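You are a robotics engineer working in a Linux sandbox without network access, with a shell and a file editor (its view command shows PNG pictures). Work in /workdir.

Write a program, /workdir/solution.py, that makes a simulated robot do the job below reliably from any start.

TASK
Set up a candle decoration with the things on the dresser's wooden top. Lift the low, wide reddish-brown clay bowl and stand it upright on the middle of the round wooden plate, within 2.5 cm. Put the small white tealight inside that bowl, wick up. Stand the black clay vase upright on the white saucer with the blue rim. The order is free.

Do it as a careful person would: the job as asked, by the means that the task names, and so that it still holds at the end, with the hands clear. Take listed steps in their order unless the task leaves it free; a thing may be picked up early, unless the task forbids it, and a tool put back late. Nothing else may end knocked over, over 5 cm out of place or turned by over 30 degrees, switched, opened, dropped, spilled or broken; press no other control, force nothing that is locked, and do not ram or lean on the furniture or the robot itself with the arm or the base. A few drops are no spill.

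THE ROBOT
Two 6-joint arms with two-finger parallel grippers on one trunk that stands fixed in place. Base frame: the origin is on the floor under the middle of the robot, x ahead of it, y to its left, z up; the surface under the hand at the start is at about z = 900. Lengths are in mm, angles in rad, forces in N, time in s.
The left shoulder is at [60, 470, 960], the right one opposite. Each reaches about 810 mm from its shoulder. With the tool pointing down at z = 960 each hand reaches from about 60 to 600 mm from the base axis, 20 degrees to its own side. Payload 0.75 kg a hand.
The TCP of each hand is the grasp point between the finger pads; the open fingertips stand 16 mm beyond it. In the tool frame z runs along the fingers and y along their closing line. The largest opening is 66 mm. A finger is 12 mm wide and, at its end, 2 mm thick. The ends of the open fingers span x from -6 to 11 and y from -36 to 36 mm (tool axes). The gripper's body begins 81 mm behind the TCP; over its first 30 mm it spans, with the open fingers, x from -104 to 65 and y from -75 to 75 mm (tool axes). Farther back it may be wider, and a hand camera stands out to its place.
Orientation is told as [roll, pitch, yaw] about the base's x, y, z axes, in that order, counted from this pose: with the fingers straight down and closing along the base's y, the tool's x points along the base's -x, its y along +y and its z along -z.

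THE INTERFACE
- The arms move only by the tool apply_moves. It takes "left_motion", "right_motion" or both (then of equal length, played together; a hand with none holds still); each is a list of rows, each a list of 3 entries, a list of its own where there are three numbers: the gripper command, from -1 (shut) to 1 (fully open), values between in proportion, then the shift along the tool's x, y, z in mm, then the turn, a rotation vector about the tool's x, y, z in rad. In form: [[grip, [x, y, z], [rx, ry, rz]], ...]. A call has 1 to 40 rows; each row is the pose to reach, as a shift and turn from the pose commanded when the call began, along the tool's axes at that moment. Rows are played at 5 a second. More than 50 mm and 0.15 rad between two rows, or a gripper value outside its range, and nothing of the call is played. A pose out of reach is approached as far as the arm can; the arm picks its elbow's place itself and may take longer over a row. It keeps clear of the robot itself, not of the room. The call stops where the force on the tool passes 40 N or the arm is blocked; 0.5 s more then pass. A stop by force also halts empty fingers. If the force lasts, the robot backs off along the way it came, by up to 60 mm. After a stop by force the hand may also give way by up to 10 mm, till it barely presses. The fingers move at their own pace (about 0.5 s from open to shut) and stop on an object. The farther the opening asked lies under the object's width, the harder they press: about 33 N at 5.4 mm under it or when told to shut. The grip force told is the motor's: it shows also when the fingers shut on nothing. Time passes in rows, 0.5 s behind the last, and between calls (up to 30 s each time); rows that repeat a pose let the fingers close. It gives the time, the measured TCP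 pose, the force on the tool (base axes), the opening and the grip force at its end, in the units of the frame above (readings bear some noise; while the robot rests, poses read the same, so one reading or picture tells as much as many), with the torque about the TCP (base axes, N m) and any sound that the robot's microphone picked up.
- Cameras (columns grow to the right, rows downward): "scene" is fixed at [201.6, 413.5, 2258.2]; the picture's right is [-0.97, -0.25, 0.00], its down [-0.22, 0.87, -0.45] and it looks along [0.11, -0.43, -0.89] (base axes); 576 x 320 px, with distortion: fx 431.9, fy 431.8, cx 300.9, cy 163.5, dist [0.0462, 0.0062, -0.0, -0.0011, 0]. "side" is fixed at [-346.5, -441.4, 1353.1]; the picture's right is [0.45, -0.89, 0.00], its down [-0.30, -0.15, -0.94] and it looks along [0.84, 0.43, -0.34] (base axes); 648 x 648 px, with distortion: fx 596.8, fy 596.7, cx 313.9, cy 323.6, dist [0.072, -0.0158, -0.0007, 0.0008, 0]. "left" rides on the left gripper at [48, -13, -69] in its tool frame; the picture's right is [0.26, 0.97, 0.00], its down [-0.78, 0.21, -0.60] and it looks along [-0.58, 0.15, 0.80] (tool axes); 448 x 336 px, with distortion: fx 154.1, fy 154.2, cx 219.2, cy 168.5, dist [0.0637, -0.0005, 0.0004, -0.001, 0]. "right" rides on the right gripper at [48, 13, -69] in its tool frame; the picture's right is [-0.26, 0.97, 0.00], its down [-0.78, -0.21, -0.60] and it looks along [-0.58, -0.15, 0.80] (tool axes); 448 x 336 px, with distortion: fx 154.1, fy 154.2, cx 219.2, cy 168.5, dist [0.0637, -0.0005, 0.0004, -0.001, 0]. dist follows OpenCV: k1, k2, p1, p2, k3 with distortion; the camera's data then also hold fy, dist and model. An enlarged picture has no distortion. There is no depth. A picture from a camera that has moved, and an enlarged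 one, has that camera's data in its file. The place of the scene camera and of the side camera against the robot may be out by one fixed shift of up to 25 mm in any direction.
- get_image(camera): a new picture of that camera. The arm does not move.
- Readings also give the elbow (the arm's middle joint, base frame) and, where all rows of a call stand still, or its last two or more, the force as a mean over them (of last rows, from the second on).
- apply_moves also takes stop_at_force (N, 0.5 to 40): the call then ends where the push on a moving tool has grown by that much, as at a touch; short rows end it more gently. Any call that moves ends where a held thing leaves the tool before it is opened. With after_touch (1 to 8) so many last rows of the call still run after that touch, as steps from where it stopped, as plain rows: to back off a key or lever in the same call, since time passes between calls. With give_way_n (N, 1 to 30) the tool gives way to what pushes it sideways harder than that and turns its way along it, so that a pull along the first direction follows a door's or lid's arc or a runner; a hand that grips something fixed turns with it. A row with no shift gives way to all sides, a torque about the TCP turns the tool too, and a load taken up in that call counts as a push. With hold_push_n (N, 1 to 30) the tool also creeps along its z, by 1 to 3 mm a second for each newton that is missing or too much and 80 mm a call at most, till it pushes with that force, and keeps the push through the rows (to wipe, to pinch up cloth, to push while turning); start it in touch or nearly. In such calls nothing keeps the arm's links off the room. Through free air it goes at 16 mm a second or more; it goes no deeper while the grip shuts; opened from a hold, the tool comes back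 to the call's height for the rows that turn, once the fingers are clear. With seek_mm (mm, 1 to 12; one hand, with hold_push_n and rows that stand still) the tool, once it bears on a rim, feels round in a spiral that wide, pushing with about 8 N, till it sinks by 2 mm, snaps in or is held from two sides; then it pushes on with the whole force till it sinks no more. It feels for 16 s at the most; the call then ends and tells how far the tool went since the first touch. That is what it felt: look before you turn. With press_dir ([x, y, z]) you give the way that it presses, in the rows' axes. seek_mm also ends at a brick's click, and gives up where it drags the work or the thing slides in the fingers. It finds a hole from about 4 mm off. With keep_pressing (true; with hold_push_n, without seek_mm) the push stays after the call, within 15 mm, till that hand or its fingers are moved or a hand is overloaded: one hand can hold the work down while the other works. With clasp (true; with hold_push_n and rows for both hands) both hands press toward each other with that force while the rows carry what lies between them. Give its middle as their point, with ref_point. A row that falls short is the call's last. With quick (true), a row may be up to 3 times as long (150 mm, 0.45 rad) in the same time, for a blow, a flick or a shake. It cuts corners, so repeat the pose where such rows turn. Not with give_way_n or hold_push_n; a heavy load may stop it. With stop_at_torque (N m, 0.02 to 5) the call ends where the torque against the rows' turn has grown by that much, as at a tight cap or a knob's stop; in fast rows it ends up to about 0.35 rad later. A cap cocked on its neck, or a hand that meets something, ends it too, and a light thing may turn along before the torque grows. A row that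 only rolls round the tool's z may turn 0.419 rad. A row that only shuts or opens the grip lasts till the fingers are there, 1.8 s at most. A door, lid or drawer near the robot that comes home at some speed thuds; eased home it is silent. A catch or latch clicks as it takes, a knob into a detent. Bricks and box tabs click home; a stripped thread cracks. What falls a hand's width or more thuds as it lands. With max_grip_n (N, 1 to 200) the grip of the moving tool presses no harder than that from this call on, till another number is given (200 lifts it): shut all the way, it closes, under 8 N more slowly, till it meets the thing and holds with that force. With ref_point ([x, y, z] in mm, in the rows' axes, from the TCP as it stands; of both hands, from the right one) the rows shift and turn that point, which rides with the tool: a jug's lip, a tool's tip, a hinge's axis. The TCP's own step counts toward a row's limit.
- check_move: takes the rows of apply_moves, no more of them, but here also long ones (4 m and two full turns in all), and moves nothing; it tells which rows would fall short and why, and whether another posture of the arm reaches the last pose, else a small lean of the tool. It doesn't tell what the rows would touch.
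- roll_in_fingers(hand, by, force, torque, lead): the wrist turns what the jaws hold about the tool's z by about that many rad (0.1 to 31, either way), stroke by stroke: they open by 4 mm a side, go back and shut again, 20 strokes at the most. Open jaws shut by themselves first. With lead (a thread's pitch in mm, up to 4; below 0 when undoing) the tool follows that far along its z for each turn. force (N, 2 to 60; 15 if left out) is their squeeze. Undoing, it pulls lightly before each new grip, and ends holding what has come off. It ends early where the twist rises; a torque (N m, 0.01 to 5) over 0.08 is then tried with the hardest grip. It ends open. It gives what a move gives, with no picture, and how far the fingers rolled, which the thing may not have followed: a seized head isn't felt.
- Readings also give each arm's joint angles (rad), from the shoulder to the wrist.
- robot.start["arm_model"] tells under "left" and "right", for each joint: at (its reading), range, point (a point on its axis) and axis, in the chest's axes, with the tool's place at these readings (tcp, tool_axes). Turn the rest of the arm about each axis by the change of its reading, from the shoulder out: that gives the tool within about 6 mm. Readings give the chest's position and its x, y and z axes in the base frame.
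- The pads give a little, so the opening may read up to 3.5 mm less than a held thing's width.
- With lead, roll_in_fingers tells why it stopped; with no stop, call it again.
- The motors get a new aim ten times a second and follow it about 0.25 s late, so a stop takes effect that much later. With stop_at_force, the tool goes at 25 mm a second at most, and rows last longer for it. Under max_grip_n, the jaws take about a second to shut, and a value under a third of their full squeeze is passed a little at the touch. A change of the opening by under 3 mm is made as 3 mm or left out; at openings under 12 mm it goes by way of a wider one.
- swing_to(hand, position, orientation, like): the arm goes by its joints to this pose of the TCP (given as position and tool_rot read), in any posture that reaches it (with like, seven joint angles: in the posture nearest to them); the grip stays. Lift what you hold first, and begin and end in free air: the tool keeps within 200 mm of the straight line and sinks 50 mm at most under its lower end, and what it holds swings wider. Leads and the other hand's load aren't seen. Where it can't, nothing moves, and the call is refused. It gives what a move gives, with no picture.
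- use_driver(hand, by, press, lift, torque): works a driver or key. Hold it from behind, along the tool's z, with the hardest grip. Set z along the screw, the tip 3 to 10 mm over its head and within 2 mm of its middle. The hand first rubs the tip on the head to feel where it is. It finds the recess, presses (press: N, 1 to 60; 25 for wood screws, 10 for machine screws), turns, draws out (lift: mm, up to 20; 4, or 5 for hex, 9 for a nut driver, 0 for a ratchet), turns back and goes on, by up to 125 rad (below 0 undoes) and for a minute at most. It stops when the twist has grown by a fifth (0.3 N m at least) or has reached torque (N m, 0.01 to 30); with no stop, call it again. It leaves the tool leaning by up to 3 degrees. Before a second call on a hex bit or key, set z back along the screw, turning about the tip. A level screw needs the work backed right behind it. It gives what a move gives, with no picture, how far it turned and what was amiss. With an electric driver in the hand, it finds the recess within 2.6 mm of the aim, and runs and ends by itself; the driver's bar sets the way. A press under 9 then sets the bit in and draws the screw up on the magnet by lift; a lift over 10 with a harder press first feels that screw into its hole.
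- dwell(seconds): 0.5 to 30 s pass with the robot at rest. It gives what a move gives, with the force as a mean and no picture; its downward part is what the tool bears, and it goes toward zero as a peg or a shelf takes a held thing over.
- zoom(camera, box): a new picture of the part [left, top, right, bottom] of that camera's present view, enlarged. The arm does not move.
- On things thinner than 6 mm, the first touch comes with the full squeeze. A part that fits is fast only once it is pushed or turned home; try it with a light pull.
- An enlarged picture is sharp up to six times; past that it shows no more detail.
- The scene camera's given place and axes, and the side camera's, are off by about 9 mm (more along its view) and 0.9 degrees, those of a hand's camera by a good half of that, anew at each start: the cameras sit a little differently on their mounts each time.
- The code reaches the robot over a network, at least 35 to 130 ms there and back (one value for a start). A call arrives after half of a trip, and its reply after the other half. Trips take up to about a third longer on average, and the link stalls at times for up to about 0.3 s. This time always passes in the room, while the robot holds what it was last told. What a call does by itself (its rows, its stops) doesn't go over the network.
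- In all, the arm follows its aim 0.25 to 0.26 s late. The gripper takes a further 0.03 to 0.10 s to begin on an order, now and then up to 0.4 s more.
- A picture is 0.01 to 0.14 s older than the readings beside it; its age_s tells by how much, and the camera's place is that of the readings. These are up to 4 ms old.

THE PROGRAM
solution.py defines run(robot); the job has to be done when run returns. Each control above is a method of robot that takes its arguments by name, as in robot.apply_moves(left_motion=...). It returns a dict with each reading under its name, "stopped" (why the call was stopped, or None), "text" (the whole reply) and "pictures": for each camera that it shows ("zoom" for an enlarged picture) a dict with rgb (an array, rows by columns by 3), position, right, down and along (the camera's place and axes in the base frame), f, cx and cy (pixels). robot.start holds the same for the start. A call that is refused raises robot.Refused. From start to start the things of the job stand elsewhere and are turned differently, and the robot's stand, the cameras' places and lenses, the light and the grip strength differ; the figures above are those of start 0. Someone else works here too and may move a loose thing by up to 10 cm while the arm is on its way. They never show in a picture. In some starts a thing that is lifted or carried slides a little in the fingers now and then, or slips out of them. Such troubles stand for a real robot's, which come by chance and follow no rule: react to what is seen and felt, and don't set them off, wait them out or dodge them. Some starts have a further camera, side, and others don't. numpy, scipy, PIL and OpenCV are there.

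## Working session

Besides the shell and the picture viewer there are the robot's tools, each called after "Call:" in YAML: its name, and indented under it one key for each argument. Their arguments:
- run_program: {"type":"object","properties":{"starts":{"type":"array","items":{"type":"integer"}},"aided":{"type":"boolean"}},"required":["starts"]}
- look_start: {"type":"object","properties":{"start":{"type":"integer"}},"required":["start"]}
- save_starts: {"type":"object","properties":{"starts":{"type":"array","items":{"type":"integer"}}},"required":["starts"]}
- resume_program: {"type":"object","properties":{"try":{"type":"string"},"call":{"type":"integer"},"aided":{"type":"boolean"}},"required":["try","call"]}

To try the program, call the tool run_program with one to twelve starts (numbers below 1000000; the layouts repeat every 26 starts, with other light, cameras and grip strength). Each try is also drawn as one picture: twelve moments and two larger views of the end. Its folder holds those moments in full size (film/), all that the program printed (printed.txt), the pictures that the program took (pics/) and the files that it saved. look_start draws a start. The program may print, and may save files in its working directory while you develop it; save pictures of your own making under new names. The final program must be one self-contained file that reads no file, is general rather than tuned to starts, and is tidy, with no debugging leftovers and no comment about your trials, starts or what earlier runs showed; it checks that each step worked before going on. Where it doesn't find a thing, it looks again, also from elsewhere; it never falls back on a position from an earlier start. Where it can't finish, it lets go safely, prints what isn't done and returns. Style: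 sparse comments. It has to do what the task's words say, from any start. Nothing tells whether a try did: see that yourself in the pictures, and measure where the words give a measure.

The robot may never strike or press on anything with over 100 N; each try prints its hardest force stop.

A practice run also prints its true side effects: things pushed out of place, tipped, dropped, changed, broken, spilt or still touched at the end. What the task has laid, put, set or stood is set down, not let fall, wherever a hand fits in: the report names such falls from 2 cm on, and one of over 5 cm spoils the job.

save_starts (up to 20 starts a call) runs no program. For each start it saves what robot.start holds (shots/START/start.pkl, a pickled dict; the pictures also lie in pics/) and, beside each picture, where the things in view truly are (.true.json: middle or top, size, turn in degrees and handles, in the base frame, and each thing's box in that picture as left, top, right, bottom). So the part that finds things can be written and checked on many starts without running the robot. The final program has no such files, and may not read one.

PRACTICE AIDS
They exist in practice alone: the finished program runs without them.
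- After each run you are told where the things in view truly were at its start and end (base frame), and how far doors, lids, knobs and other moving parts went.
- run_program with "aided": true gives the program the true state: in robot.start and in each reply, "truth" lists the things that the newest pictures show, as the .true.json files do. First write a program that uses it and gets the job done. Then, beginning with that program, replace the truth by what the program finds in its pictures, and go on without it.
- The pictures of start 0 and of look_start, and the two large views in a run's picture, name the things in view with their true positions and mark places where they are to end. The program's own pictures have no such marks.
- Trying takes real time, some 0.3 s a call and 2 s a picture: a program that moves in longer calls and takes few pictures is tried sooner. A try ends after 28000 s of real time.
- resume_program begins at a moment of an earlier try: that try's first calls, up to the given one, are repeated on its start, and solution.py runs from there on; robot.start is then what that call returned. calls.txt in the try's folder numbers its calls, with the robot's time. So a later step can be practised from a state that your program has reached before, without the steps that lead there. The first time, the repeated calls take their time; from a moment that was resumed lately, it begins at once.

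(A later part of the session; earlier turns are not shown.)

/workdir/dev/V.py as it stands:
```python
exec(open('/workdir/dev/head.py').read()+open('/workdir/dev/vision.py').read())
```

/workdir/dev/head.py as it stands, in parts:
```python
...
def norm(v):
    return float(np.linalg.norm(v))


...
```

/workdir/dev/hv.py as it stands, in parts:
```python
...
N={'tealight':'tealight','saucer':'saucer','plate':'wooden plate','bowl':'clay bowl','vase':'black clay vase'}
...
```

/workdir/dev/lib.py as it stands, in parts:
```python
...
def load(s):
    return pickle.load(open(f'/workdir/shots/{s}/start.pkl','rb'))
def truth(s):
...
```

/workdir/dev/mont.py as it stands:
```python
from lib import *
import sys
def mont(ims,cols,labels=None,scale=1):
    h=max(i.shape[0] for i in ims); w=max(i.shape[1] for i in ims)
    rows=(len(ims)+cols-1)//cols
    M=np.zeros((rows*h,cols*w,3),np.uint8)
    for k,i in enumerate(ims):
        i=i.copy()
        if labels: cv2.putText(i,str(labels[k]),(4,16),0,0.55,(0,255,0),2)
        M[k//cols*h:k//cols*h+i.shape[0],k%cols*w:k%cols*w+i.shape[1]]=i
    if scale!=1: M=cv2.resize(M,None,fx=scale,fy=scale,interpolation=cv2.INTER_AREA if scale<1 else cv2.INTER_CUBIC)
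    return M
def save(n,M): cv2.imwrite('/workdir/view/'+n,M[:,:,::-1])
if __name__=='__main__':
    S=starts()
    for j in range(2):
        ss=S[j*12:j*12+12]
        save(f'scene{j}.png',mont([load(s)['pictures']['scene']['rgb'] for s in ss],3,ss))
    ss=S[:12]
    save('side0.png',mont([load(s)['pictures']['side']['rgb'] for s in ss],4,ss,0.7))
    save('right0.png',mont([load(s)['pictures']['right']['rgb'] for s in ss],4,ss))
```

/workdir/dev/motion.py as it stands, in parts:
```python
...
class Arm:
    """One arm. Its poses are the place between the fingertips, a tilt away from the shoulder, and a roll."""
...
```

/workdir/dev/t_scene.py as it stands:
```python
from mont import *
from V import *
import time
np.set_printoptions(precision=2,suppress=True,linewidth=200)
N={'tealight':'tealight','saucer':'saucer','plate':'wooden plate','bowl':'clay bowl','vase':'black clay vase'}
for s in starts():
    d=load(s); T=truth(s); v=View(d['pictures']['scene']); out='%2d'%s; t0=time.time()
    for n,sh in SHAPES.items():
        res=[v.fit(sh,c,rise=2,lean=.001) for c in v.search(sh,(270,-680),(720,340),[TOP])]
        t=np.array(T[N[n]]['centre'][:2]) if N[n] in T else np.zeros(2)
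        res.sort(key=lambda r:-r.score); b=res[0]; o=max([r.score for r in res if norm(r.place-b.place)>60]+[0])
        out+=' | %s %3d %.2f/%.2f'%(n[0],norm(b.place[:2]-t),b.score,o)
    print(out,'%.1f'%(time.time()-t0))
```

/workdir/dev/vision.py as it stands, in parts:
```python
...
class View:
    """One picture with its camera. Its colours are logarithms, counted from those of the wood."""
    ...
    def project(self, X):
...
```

View /workdir/view/a.png

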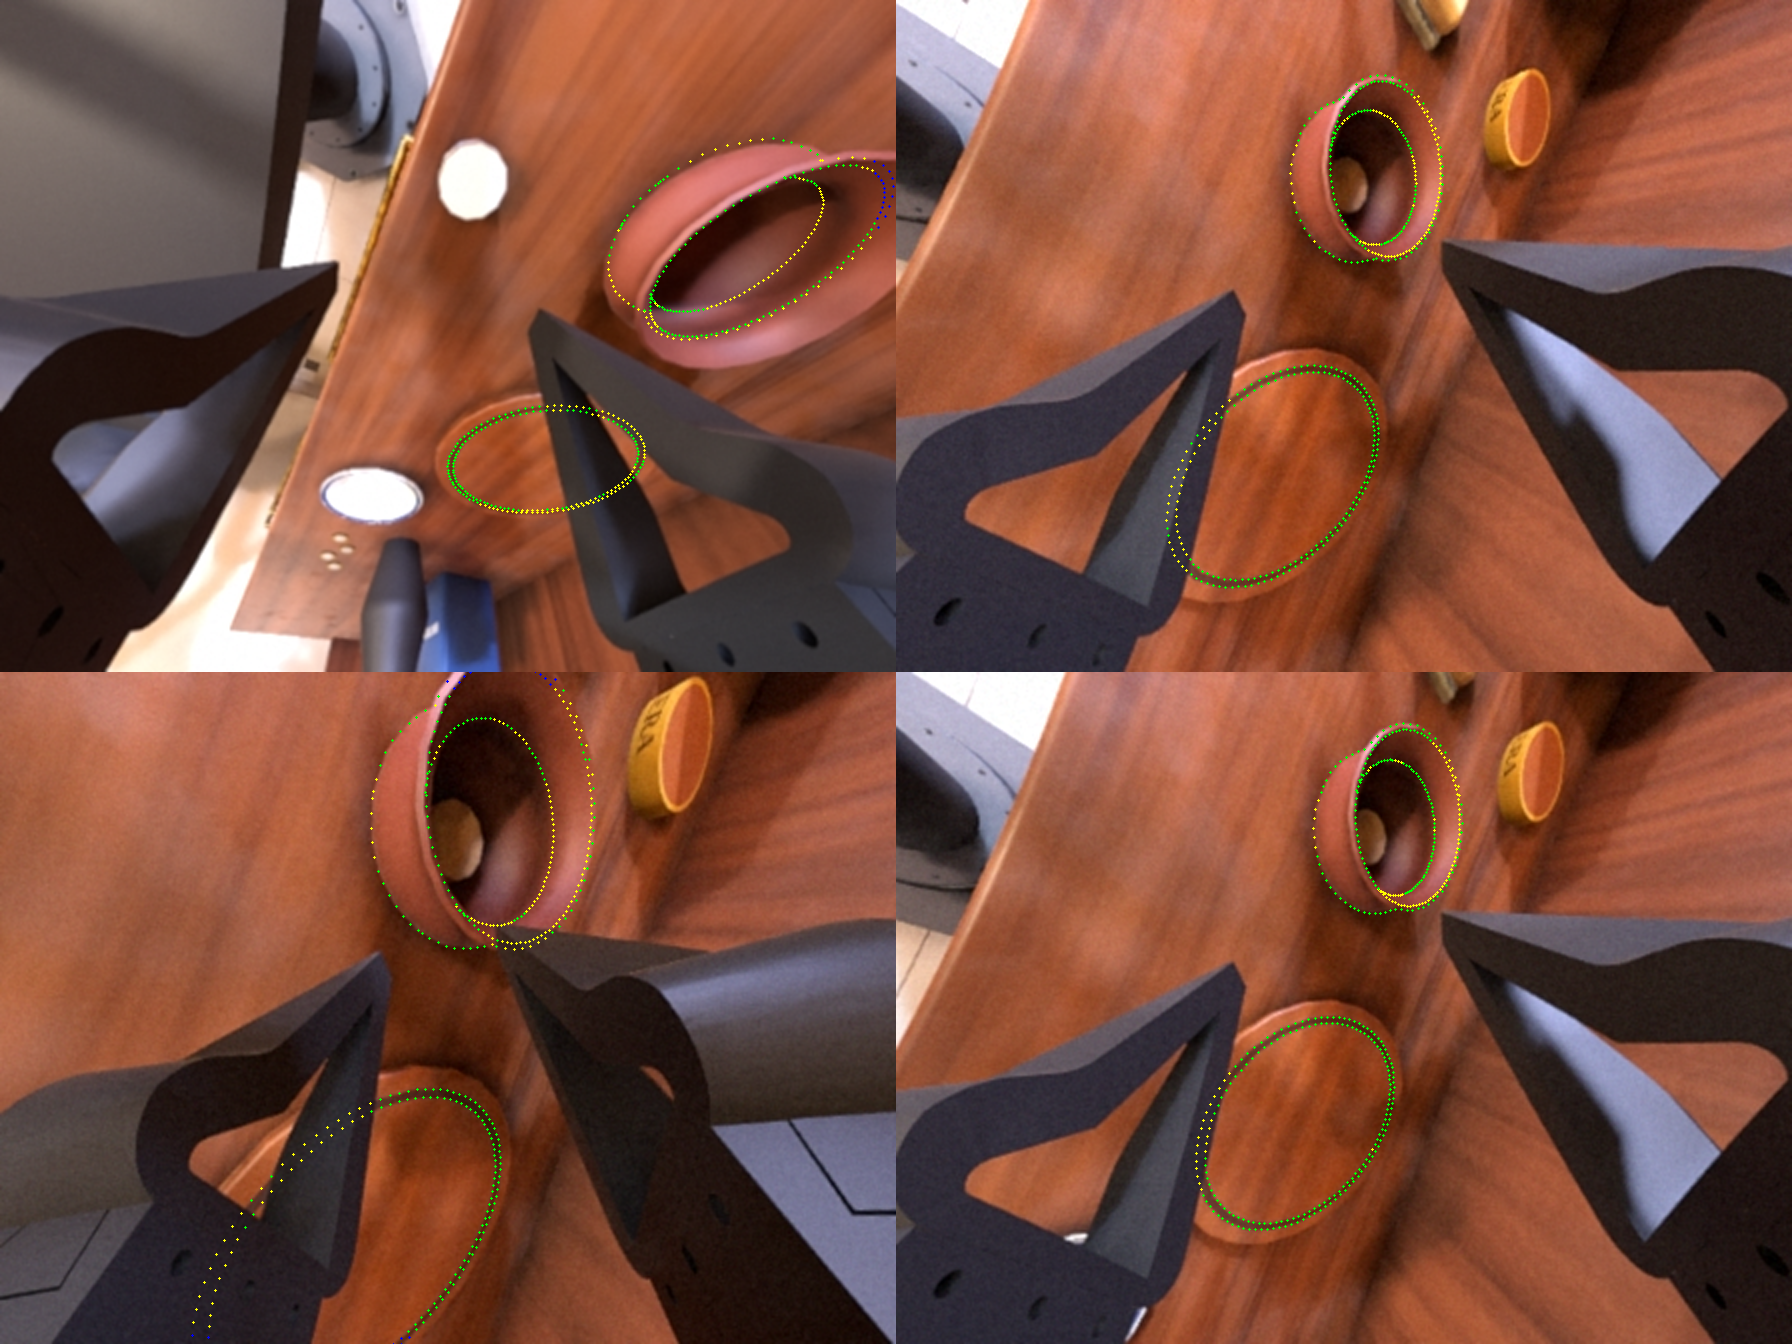

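```bash
cd /workdir
cd dev && cat > t1.py <<'EOF'
from hv import *
log=pickle.load(open('/workdir/runs/008_start6/log.pkl','rb'))
print([(l['cam'],l['pic']['rgb'].shape,round(l['pic']['f'])) for l in log[:4]])
log=pickle.load(open('/workdir/runs/008_start4/log.pkl','rb'))
print([(l['cam'],l['pic']['rgb'].shape,round(l['pic']['f'])) for l in log[17:18]], log[17]['pic'].keys())
S={'l':np.array([60,470]),'r':np.array([60,-470])}
def seg(p,a,b):
    u=np.clip((p-a)@(b-a)/((b-a)@(b-a)),0,1); return norm(p-a-u*(b-a))
for s in range(26):
    if s==18: continue
    T=truth(s); P={k:np.array(T[v]['centre'][:2],float) for k,v in N.items() if v in T}
    d=load(s); sc=d['pictures']['scene']
    out='%2d'%s
    for k in ('tealight','bowl','plate','vase','saucer'):
        out+=' |%s %3d,%4d L%3d R%3d'%(k[0],*P[k],norm(P[k]-S['l']),norm(P[k]-S['r'])) if k in P else ' | --'
    cl=[(seg(np.array(t['centre'][:2]),P['bowl'],P['plate']),t['name']) for t in T['_all'] if t['name'] not in N.values() and t['centre'][2]<1050 and 'coin' not in t['name']]
    out+=' | %d %s'%(min(cl)[0],min(cl)[1][:4])
    cl=[(seg(np.array(t['centre'][:2]),P['vase'],P['saucer']),t['name']) for t in T['_all'] if t['name'] not in N.values() and t['centre'][2]<1050 and 'coin' not in t['name']]
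    out+=' | %d %s'%(min(cl)[0],min(cl)[1][:4])
    print(out,'side' in d['pictures'])
EOF
python t1.py
```

```text
[('left', (336, 448, 3), 154), ('right', (336, 448, 3), 154), ('scene', (320, 576, 3), 400), ('left', (336, 448, 3), 154)]
[('right', (333, 448, 3), 344)] dict_keys(['position', 'right', 'down', 'along', 'f', 'cx', 'cy', 'age_s', 'rgb'])
 0 |t 350,-194 L724 R400 |b 473,  75 L571 R683 |p 618,-179 L855 R629 |v 515,-454 L1029 R455 |s 385,-305 L840 R364 | 187 felt | 577 felt True
 1 |t 357, 160 L429 R696 |b 458, 158 L505 R743 |p 567, -50 L726 R658 |v 557,-310 L924 R522 |s 357,-195 L728 R404 | 110 dres | 161 dres True
 2 |t 453, 171 L493 R751 |b 558, 220 L557 R850 |p 618,   0 L729 R729 |v 608,-260 L912 R586 |s 384, -37 L601 R540 | 119 dres | 98 dres True
 3 |t 428,  68 L545 R651 |b 547, 120 L599 R765 |p 649, -89 L812 R701 |v 521,-318 L912 R485 |s 410,-131 L695 R487 | 145 dres | 85 dres True
 4 |t 321,   7 L531 R543 |b 408, 204 L438 R758 |p 570,   0 L693 R693 |v 560,-260 L884 R542 |s 348,-124 L660 R450 | 102 dres | 149 dres True
 5 |t 378,-140 L687 R458 |b 468, 111 L543 R709 |p 582,-150 L810 R612 |v 482,-511 L1067 R423 |s 347,-280 L803 R344 | 190 felt | 590 felt True
 6 |t 308,  54 L484 R579 |b 444,  78 L548 R669 |p 510,-157 L771 R548 |v 463,-444 L998 R403 |s 370,-307 L836 R350 | 185 felt | 575 felt True
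 7 |t 356, 128 L452 R667 |b 463, 164 L506 R751 |p 572, -50 L729 R662 |v 562,-310 L927 R526 |s 365, -83 L631 R492 | 115 dres | 77 dres True
 8 |t 313,   1 L532 R534 |b 495,  65 L594 R689 |p 598,-157 L826 R622 |v 456,-425 L978 R398 |s 370,-293 L823 R356 | 96 dres | 245 dres True
 9 |t 382,-241 L780 R395 |b 325,  73 L477 R604 |p 553,-187 L821 R568 |v 475,-392 L956 R422 |s 333,-398 L909 R282 | 189 felt | 607 felt True
10 |t 394,-182 L732 R441 |b 504,  82 L589 R708 |p 560,-156 L801 R590 |v 516,-486 L1059 R456 |s 420,-306 L855 R395 | 182 felt | 575 felt True
11 |t 317,-136 L658 R421 |b 325, 108 L448 R635 |p 579, -92 L764 R642 |v 493,-479 L1043 R433 |s 366,-390 L912 R316 | 176 felt | 118 butt True
12 |t 325, 117 L441 R644 |b 470, 198 L492 R783 |p 596, -27 L730 R695 |v 493,-267 L854 R478 |s 351,-250 L776 R364 | 167 felt | 621 felt True
13 |t 297, 109 L431 R625 |b 461, 102 L544 R698 |p 510, -93 L720 R587 |v 495,-340 L919 R454 |s 367,-293 L822 R354 | 53 dres | 195 butt True
14 |t 291, -72 L589 R460 |b 466, 148 L518 R739 |p 510, -84 L713 R592 |v 477,-385 L951 R425 |s 370,-234 L769 R389 | 188 felt | 575 felt True
15 |t 412, -34 L614 R560 |b 372, 145 L450 R689 |p 625,  61 L697 R775 |v 530,-432 L1017 R471 |s 421,-259 L813 R418 | 107 dres | 260 dres True
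16 |t 355,-220 L750 R386 |b 353,  76 L491 R619 |p 510,-222 L825 R513 |v 467,-545 L1093 R413 |s 370,-372 L897 R325 | 294 butt | 148 butt True
17 |t 378,  92 L493 R645 |b 541, 196 L553 R821 |p 630, -38 L763 R715 |v 539,-424 L1014 R481 |s 377,-167 L711 R438 | 192 felt | 564 felt True
19 |t 297,  -7 L532 R520 |b 423,  55 L551 R638 |p 588,-195 L849 R595 |v 472,-468 L1024 R412 |s 359,-193 L727 R407 | 216 felt | 471 felt True
20 |t 359, 138 L446 R677 |b 457, 146 L512 R732 |p 580, -79 L756 R650 |v 560,-310 L926 R524 |s 331,-117 L646 R445 | 107 dres | 118 dres True
21 |t 361,  89 L485 R634 |b 476, 174 L510 R766 |p 560, -93 L752 R626 |v 529,-430 L1014 R470 |s 420,-243 L798 R425 | 154 felt | 575 felt True
22 |t 352,  83 L484 R625 |b 477, 169 L514 R763 |p 557, -50 L719 R650 |v 547,-310 L919 R512 |s 404,-259 L806 R403 | 106 dres | 203 dres True
23 |t 300, -70 L590 R466 |b 421, 141 L488 R709 |p 574,-110 L774 R627 |v 485,-376 L946 R435 |s 315,-195 L712 R375 | 56 dres | 143 butt True
24 |t 397, -25 L598 R558 |b 484, 164 L522 R762 |p 560, -50 L721 R652 |v 550,-310 L921 R515 |s 340,-162 L691 R416 | 349 radi | 701 radi True
25 |t 318, -34 L566 R506 |b 456, 145 L512 R731 |p 563, -50 L723 R655 |v 553,-310 L922 R518 |s 423,-200 L762 R452 | 229 felt | 575 felt True
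```

```bash
cd /workdir/dev && cat > t1.py <<'EOF'
from hv import *
ss=[2,3,7,13,15,16,17,20,23]
ims=[]
for s in ss:
    p=load(s)['pictures']['scene']; v=View(p); c=v.project(np.array([480,-130,900.]))
    x=int(np.clip(c[0]-150,0,276)); ims.append(cv2.resize(p['rgb'][:,x:x+300],None,fx=1.6,fy=1.6,interpolation=cv2.INTER_CUBIC))
save('a.png',mont(ims,3,ss))
for s in (2,13,23): print([(t['name'],t['centre'],t.get('size')) for t in truth(s)['_all'] if 'dres' in t['name']][:4])
EOF
python t1.py; python t_scene.py 2>&1 | head -26
```

```text
[('dresser top drawer', [497.0, -10.0, 747.0], None)]
[('dresser top drawer', [447.0, -60.0, 747.0], None)]
[('dresser top drawer', [447.0, -10.0, 747.0], None)]
 0 | t  29 1.00/0.07 | s  21 0.61/0.46 | p  25 0.43/0.18 | b  27 0.67/0.07 | v  28 0.69/0.35 1.5
 1 | t  41 1.00/0.42 | s  33 0.61/0.06 | p  38 0.99/0.20 | b  41 0.57/0.09 | v  34 1.00/0.27 1.4
 2 | t  23 1.00/0.48 | s  21 0.82/0.28 | p  24 0.59/0.22 | b  22 0.50/0.02 | v  23 0.76/0.35 1.3
 3 | t  13 1.00/0.33 | s  11 0.63/0.09 | p  12 0.60/0.22 | b  12 0.54/0.02 | v  11 1.00/0.24 1.3
 4 | t  37 1.00/0.40 | s  31 0.47/0.15 | p  34 0.71/0.16 | b  43 0.64/0.09 | v  28 0.68/0.22 1.3
 5 | t   6 1.00/0.50 | s   6 0.17/0.08 | p   8 0.38/0.21 | b  12 0.59/0.25 | v   1 0.82/0.27 1.3
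 6 | t  24 1.00/0.31 | s  27 0.63/0.29 | p  28 0.73/0.23 | b  26 0.62/0.05 | v  29 0.97/0.17 1.3
 7 | t  45 0.93/0.30 | s  34 0.73/0.02 | p  37 0.77/0.22 | b  45 0.61/0.05 | v  31 0.55/0.00 1.3
 8 | t  32 0.75/0.23 | s  33 1.00/0.26 | p  30 0.65/0.24 | b  29 0.61/0.07 | v  32 0.99/0.32 1.3
 9 | t   4 1.00/0.51 | s   6 0.47/0.26 | p   7 0.58/0.21 | b   8 0.67/0.02 | v   7 1.00/0.38 1.3
10 | t  20 0.61/0.34 | s  22 0.74/0.19 | p  19 0.26/0.22 | b  23 0.52/0.22 | v  21 0.59/0.28 1.3
11 | t  19 1.00/0.44 | s  22 0.54/0.26 | p  22 0.41/0.20 | b  17 0.58/0.04 | v  21 0.79/0.38 1.3
12 | t  15 1.00/0.43 | s  17 0.51/0.13 | p  15 0.47/0.25 | b  13 0.62/0.03 | v  17 1.00/0.37 1.3
13 | t  21 0.82/0.44 | s  24 0.17/0.02 | p  24 0.59/0.21 | b  24 0.56/0.06 | v  24 0.83/0.33 1.3
14 | t  31 0.98/0.17 | s  34 0.44/0.04 | p  31 0.40/0.27 | b  26 0.53/0.19 | v  35 0.65/0.28 1.5
15 | t 410 0.55/0.53 | s  35 0.93/0.06 | p  37 0.94/0.20 | b  42 0.65/0.10 | v  34 0.79/0.01 1.5
16 | t  29 1.00/0.46 | s  36 1.00/0.40 | p  30 0.31/0.20 | b  23 0.53/0.04 | v  39 0.58/0.30 1.4
17 | t   4 0.97/0.62 | s   6 0.58/0.09 | p   8 0.54/0.26 | b   6 0.46/0.02 | v  13 0.87/0.04 1.3
19 | t  34 1.00/0.71 | s  31 0.65/0.32 | p  35 0.73/0.20 | b  31 0.56/0.05 | v  41 0.60/0.47 1.3
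20 | t  42 1.00/0.46 | s  39 0.21/0.11 | p  40 0.65/0.32 | b  44 0.55/0.06 | v  37 0.65/0.29 1.2
21 | t  22 1.00/0.34 | s  22 0.63/0.00 | p  20 0.44/0.15 | b  18 0.43/0.15 | v  21 0.41/0.27 1.2
22 | t  10 1.00/0.50 | s  12 0.86/0.02 | p  13 0.45/0.29 | b  12 0.47/0.19 | v  14 0.38/0.33 1.2
23 | t   3 1.00/0.44 | s   3 0.49/0.01 | p   5 0.51/0.20 | b 414 0.21/0.16 | v   6 0.74/0.36 1.3
24 | t  38 1.00/0.21 | s  34 0.60/0.16 | p  40 0.81/0.14 | b  38 0.54/0.02 | v  42 0.88/0.28 1.3
25 | t  14 1.00/0.59 | s  18 0.41/0.05 | p  15 0.41/0.20 | b  13 0.36/0.12 | v  21 0.44/0.25 1.3
26 | t  20 1.00/0.39 | s  17 0.88/0.40 | p  16 0.93/0.18 | b  18 0.53/0.04 | v  16 0.71/0.32 1.4
```

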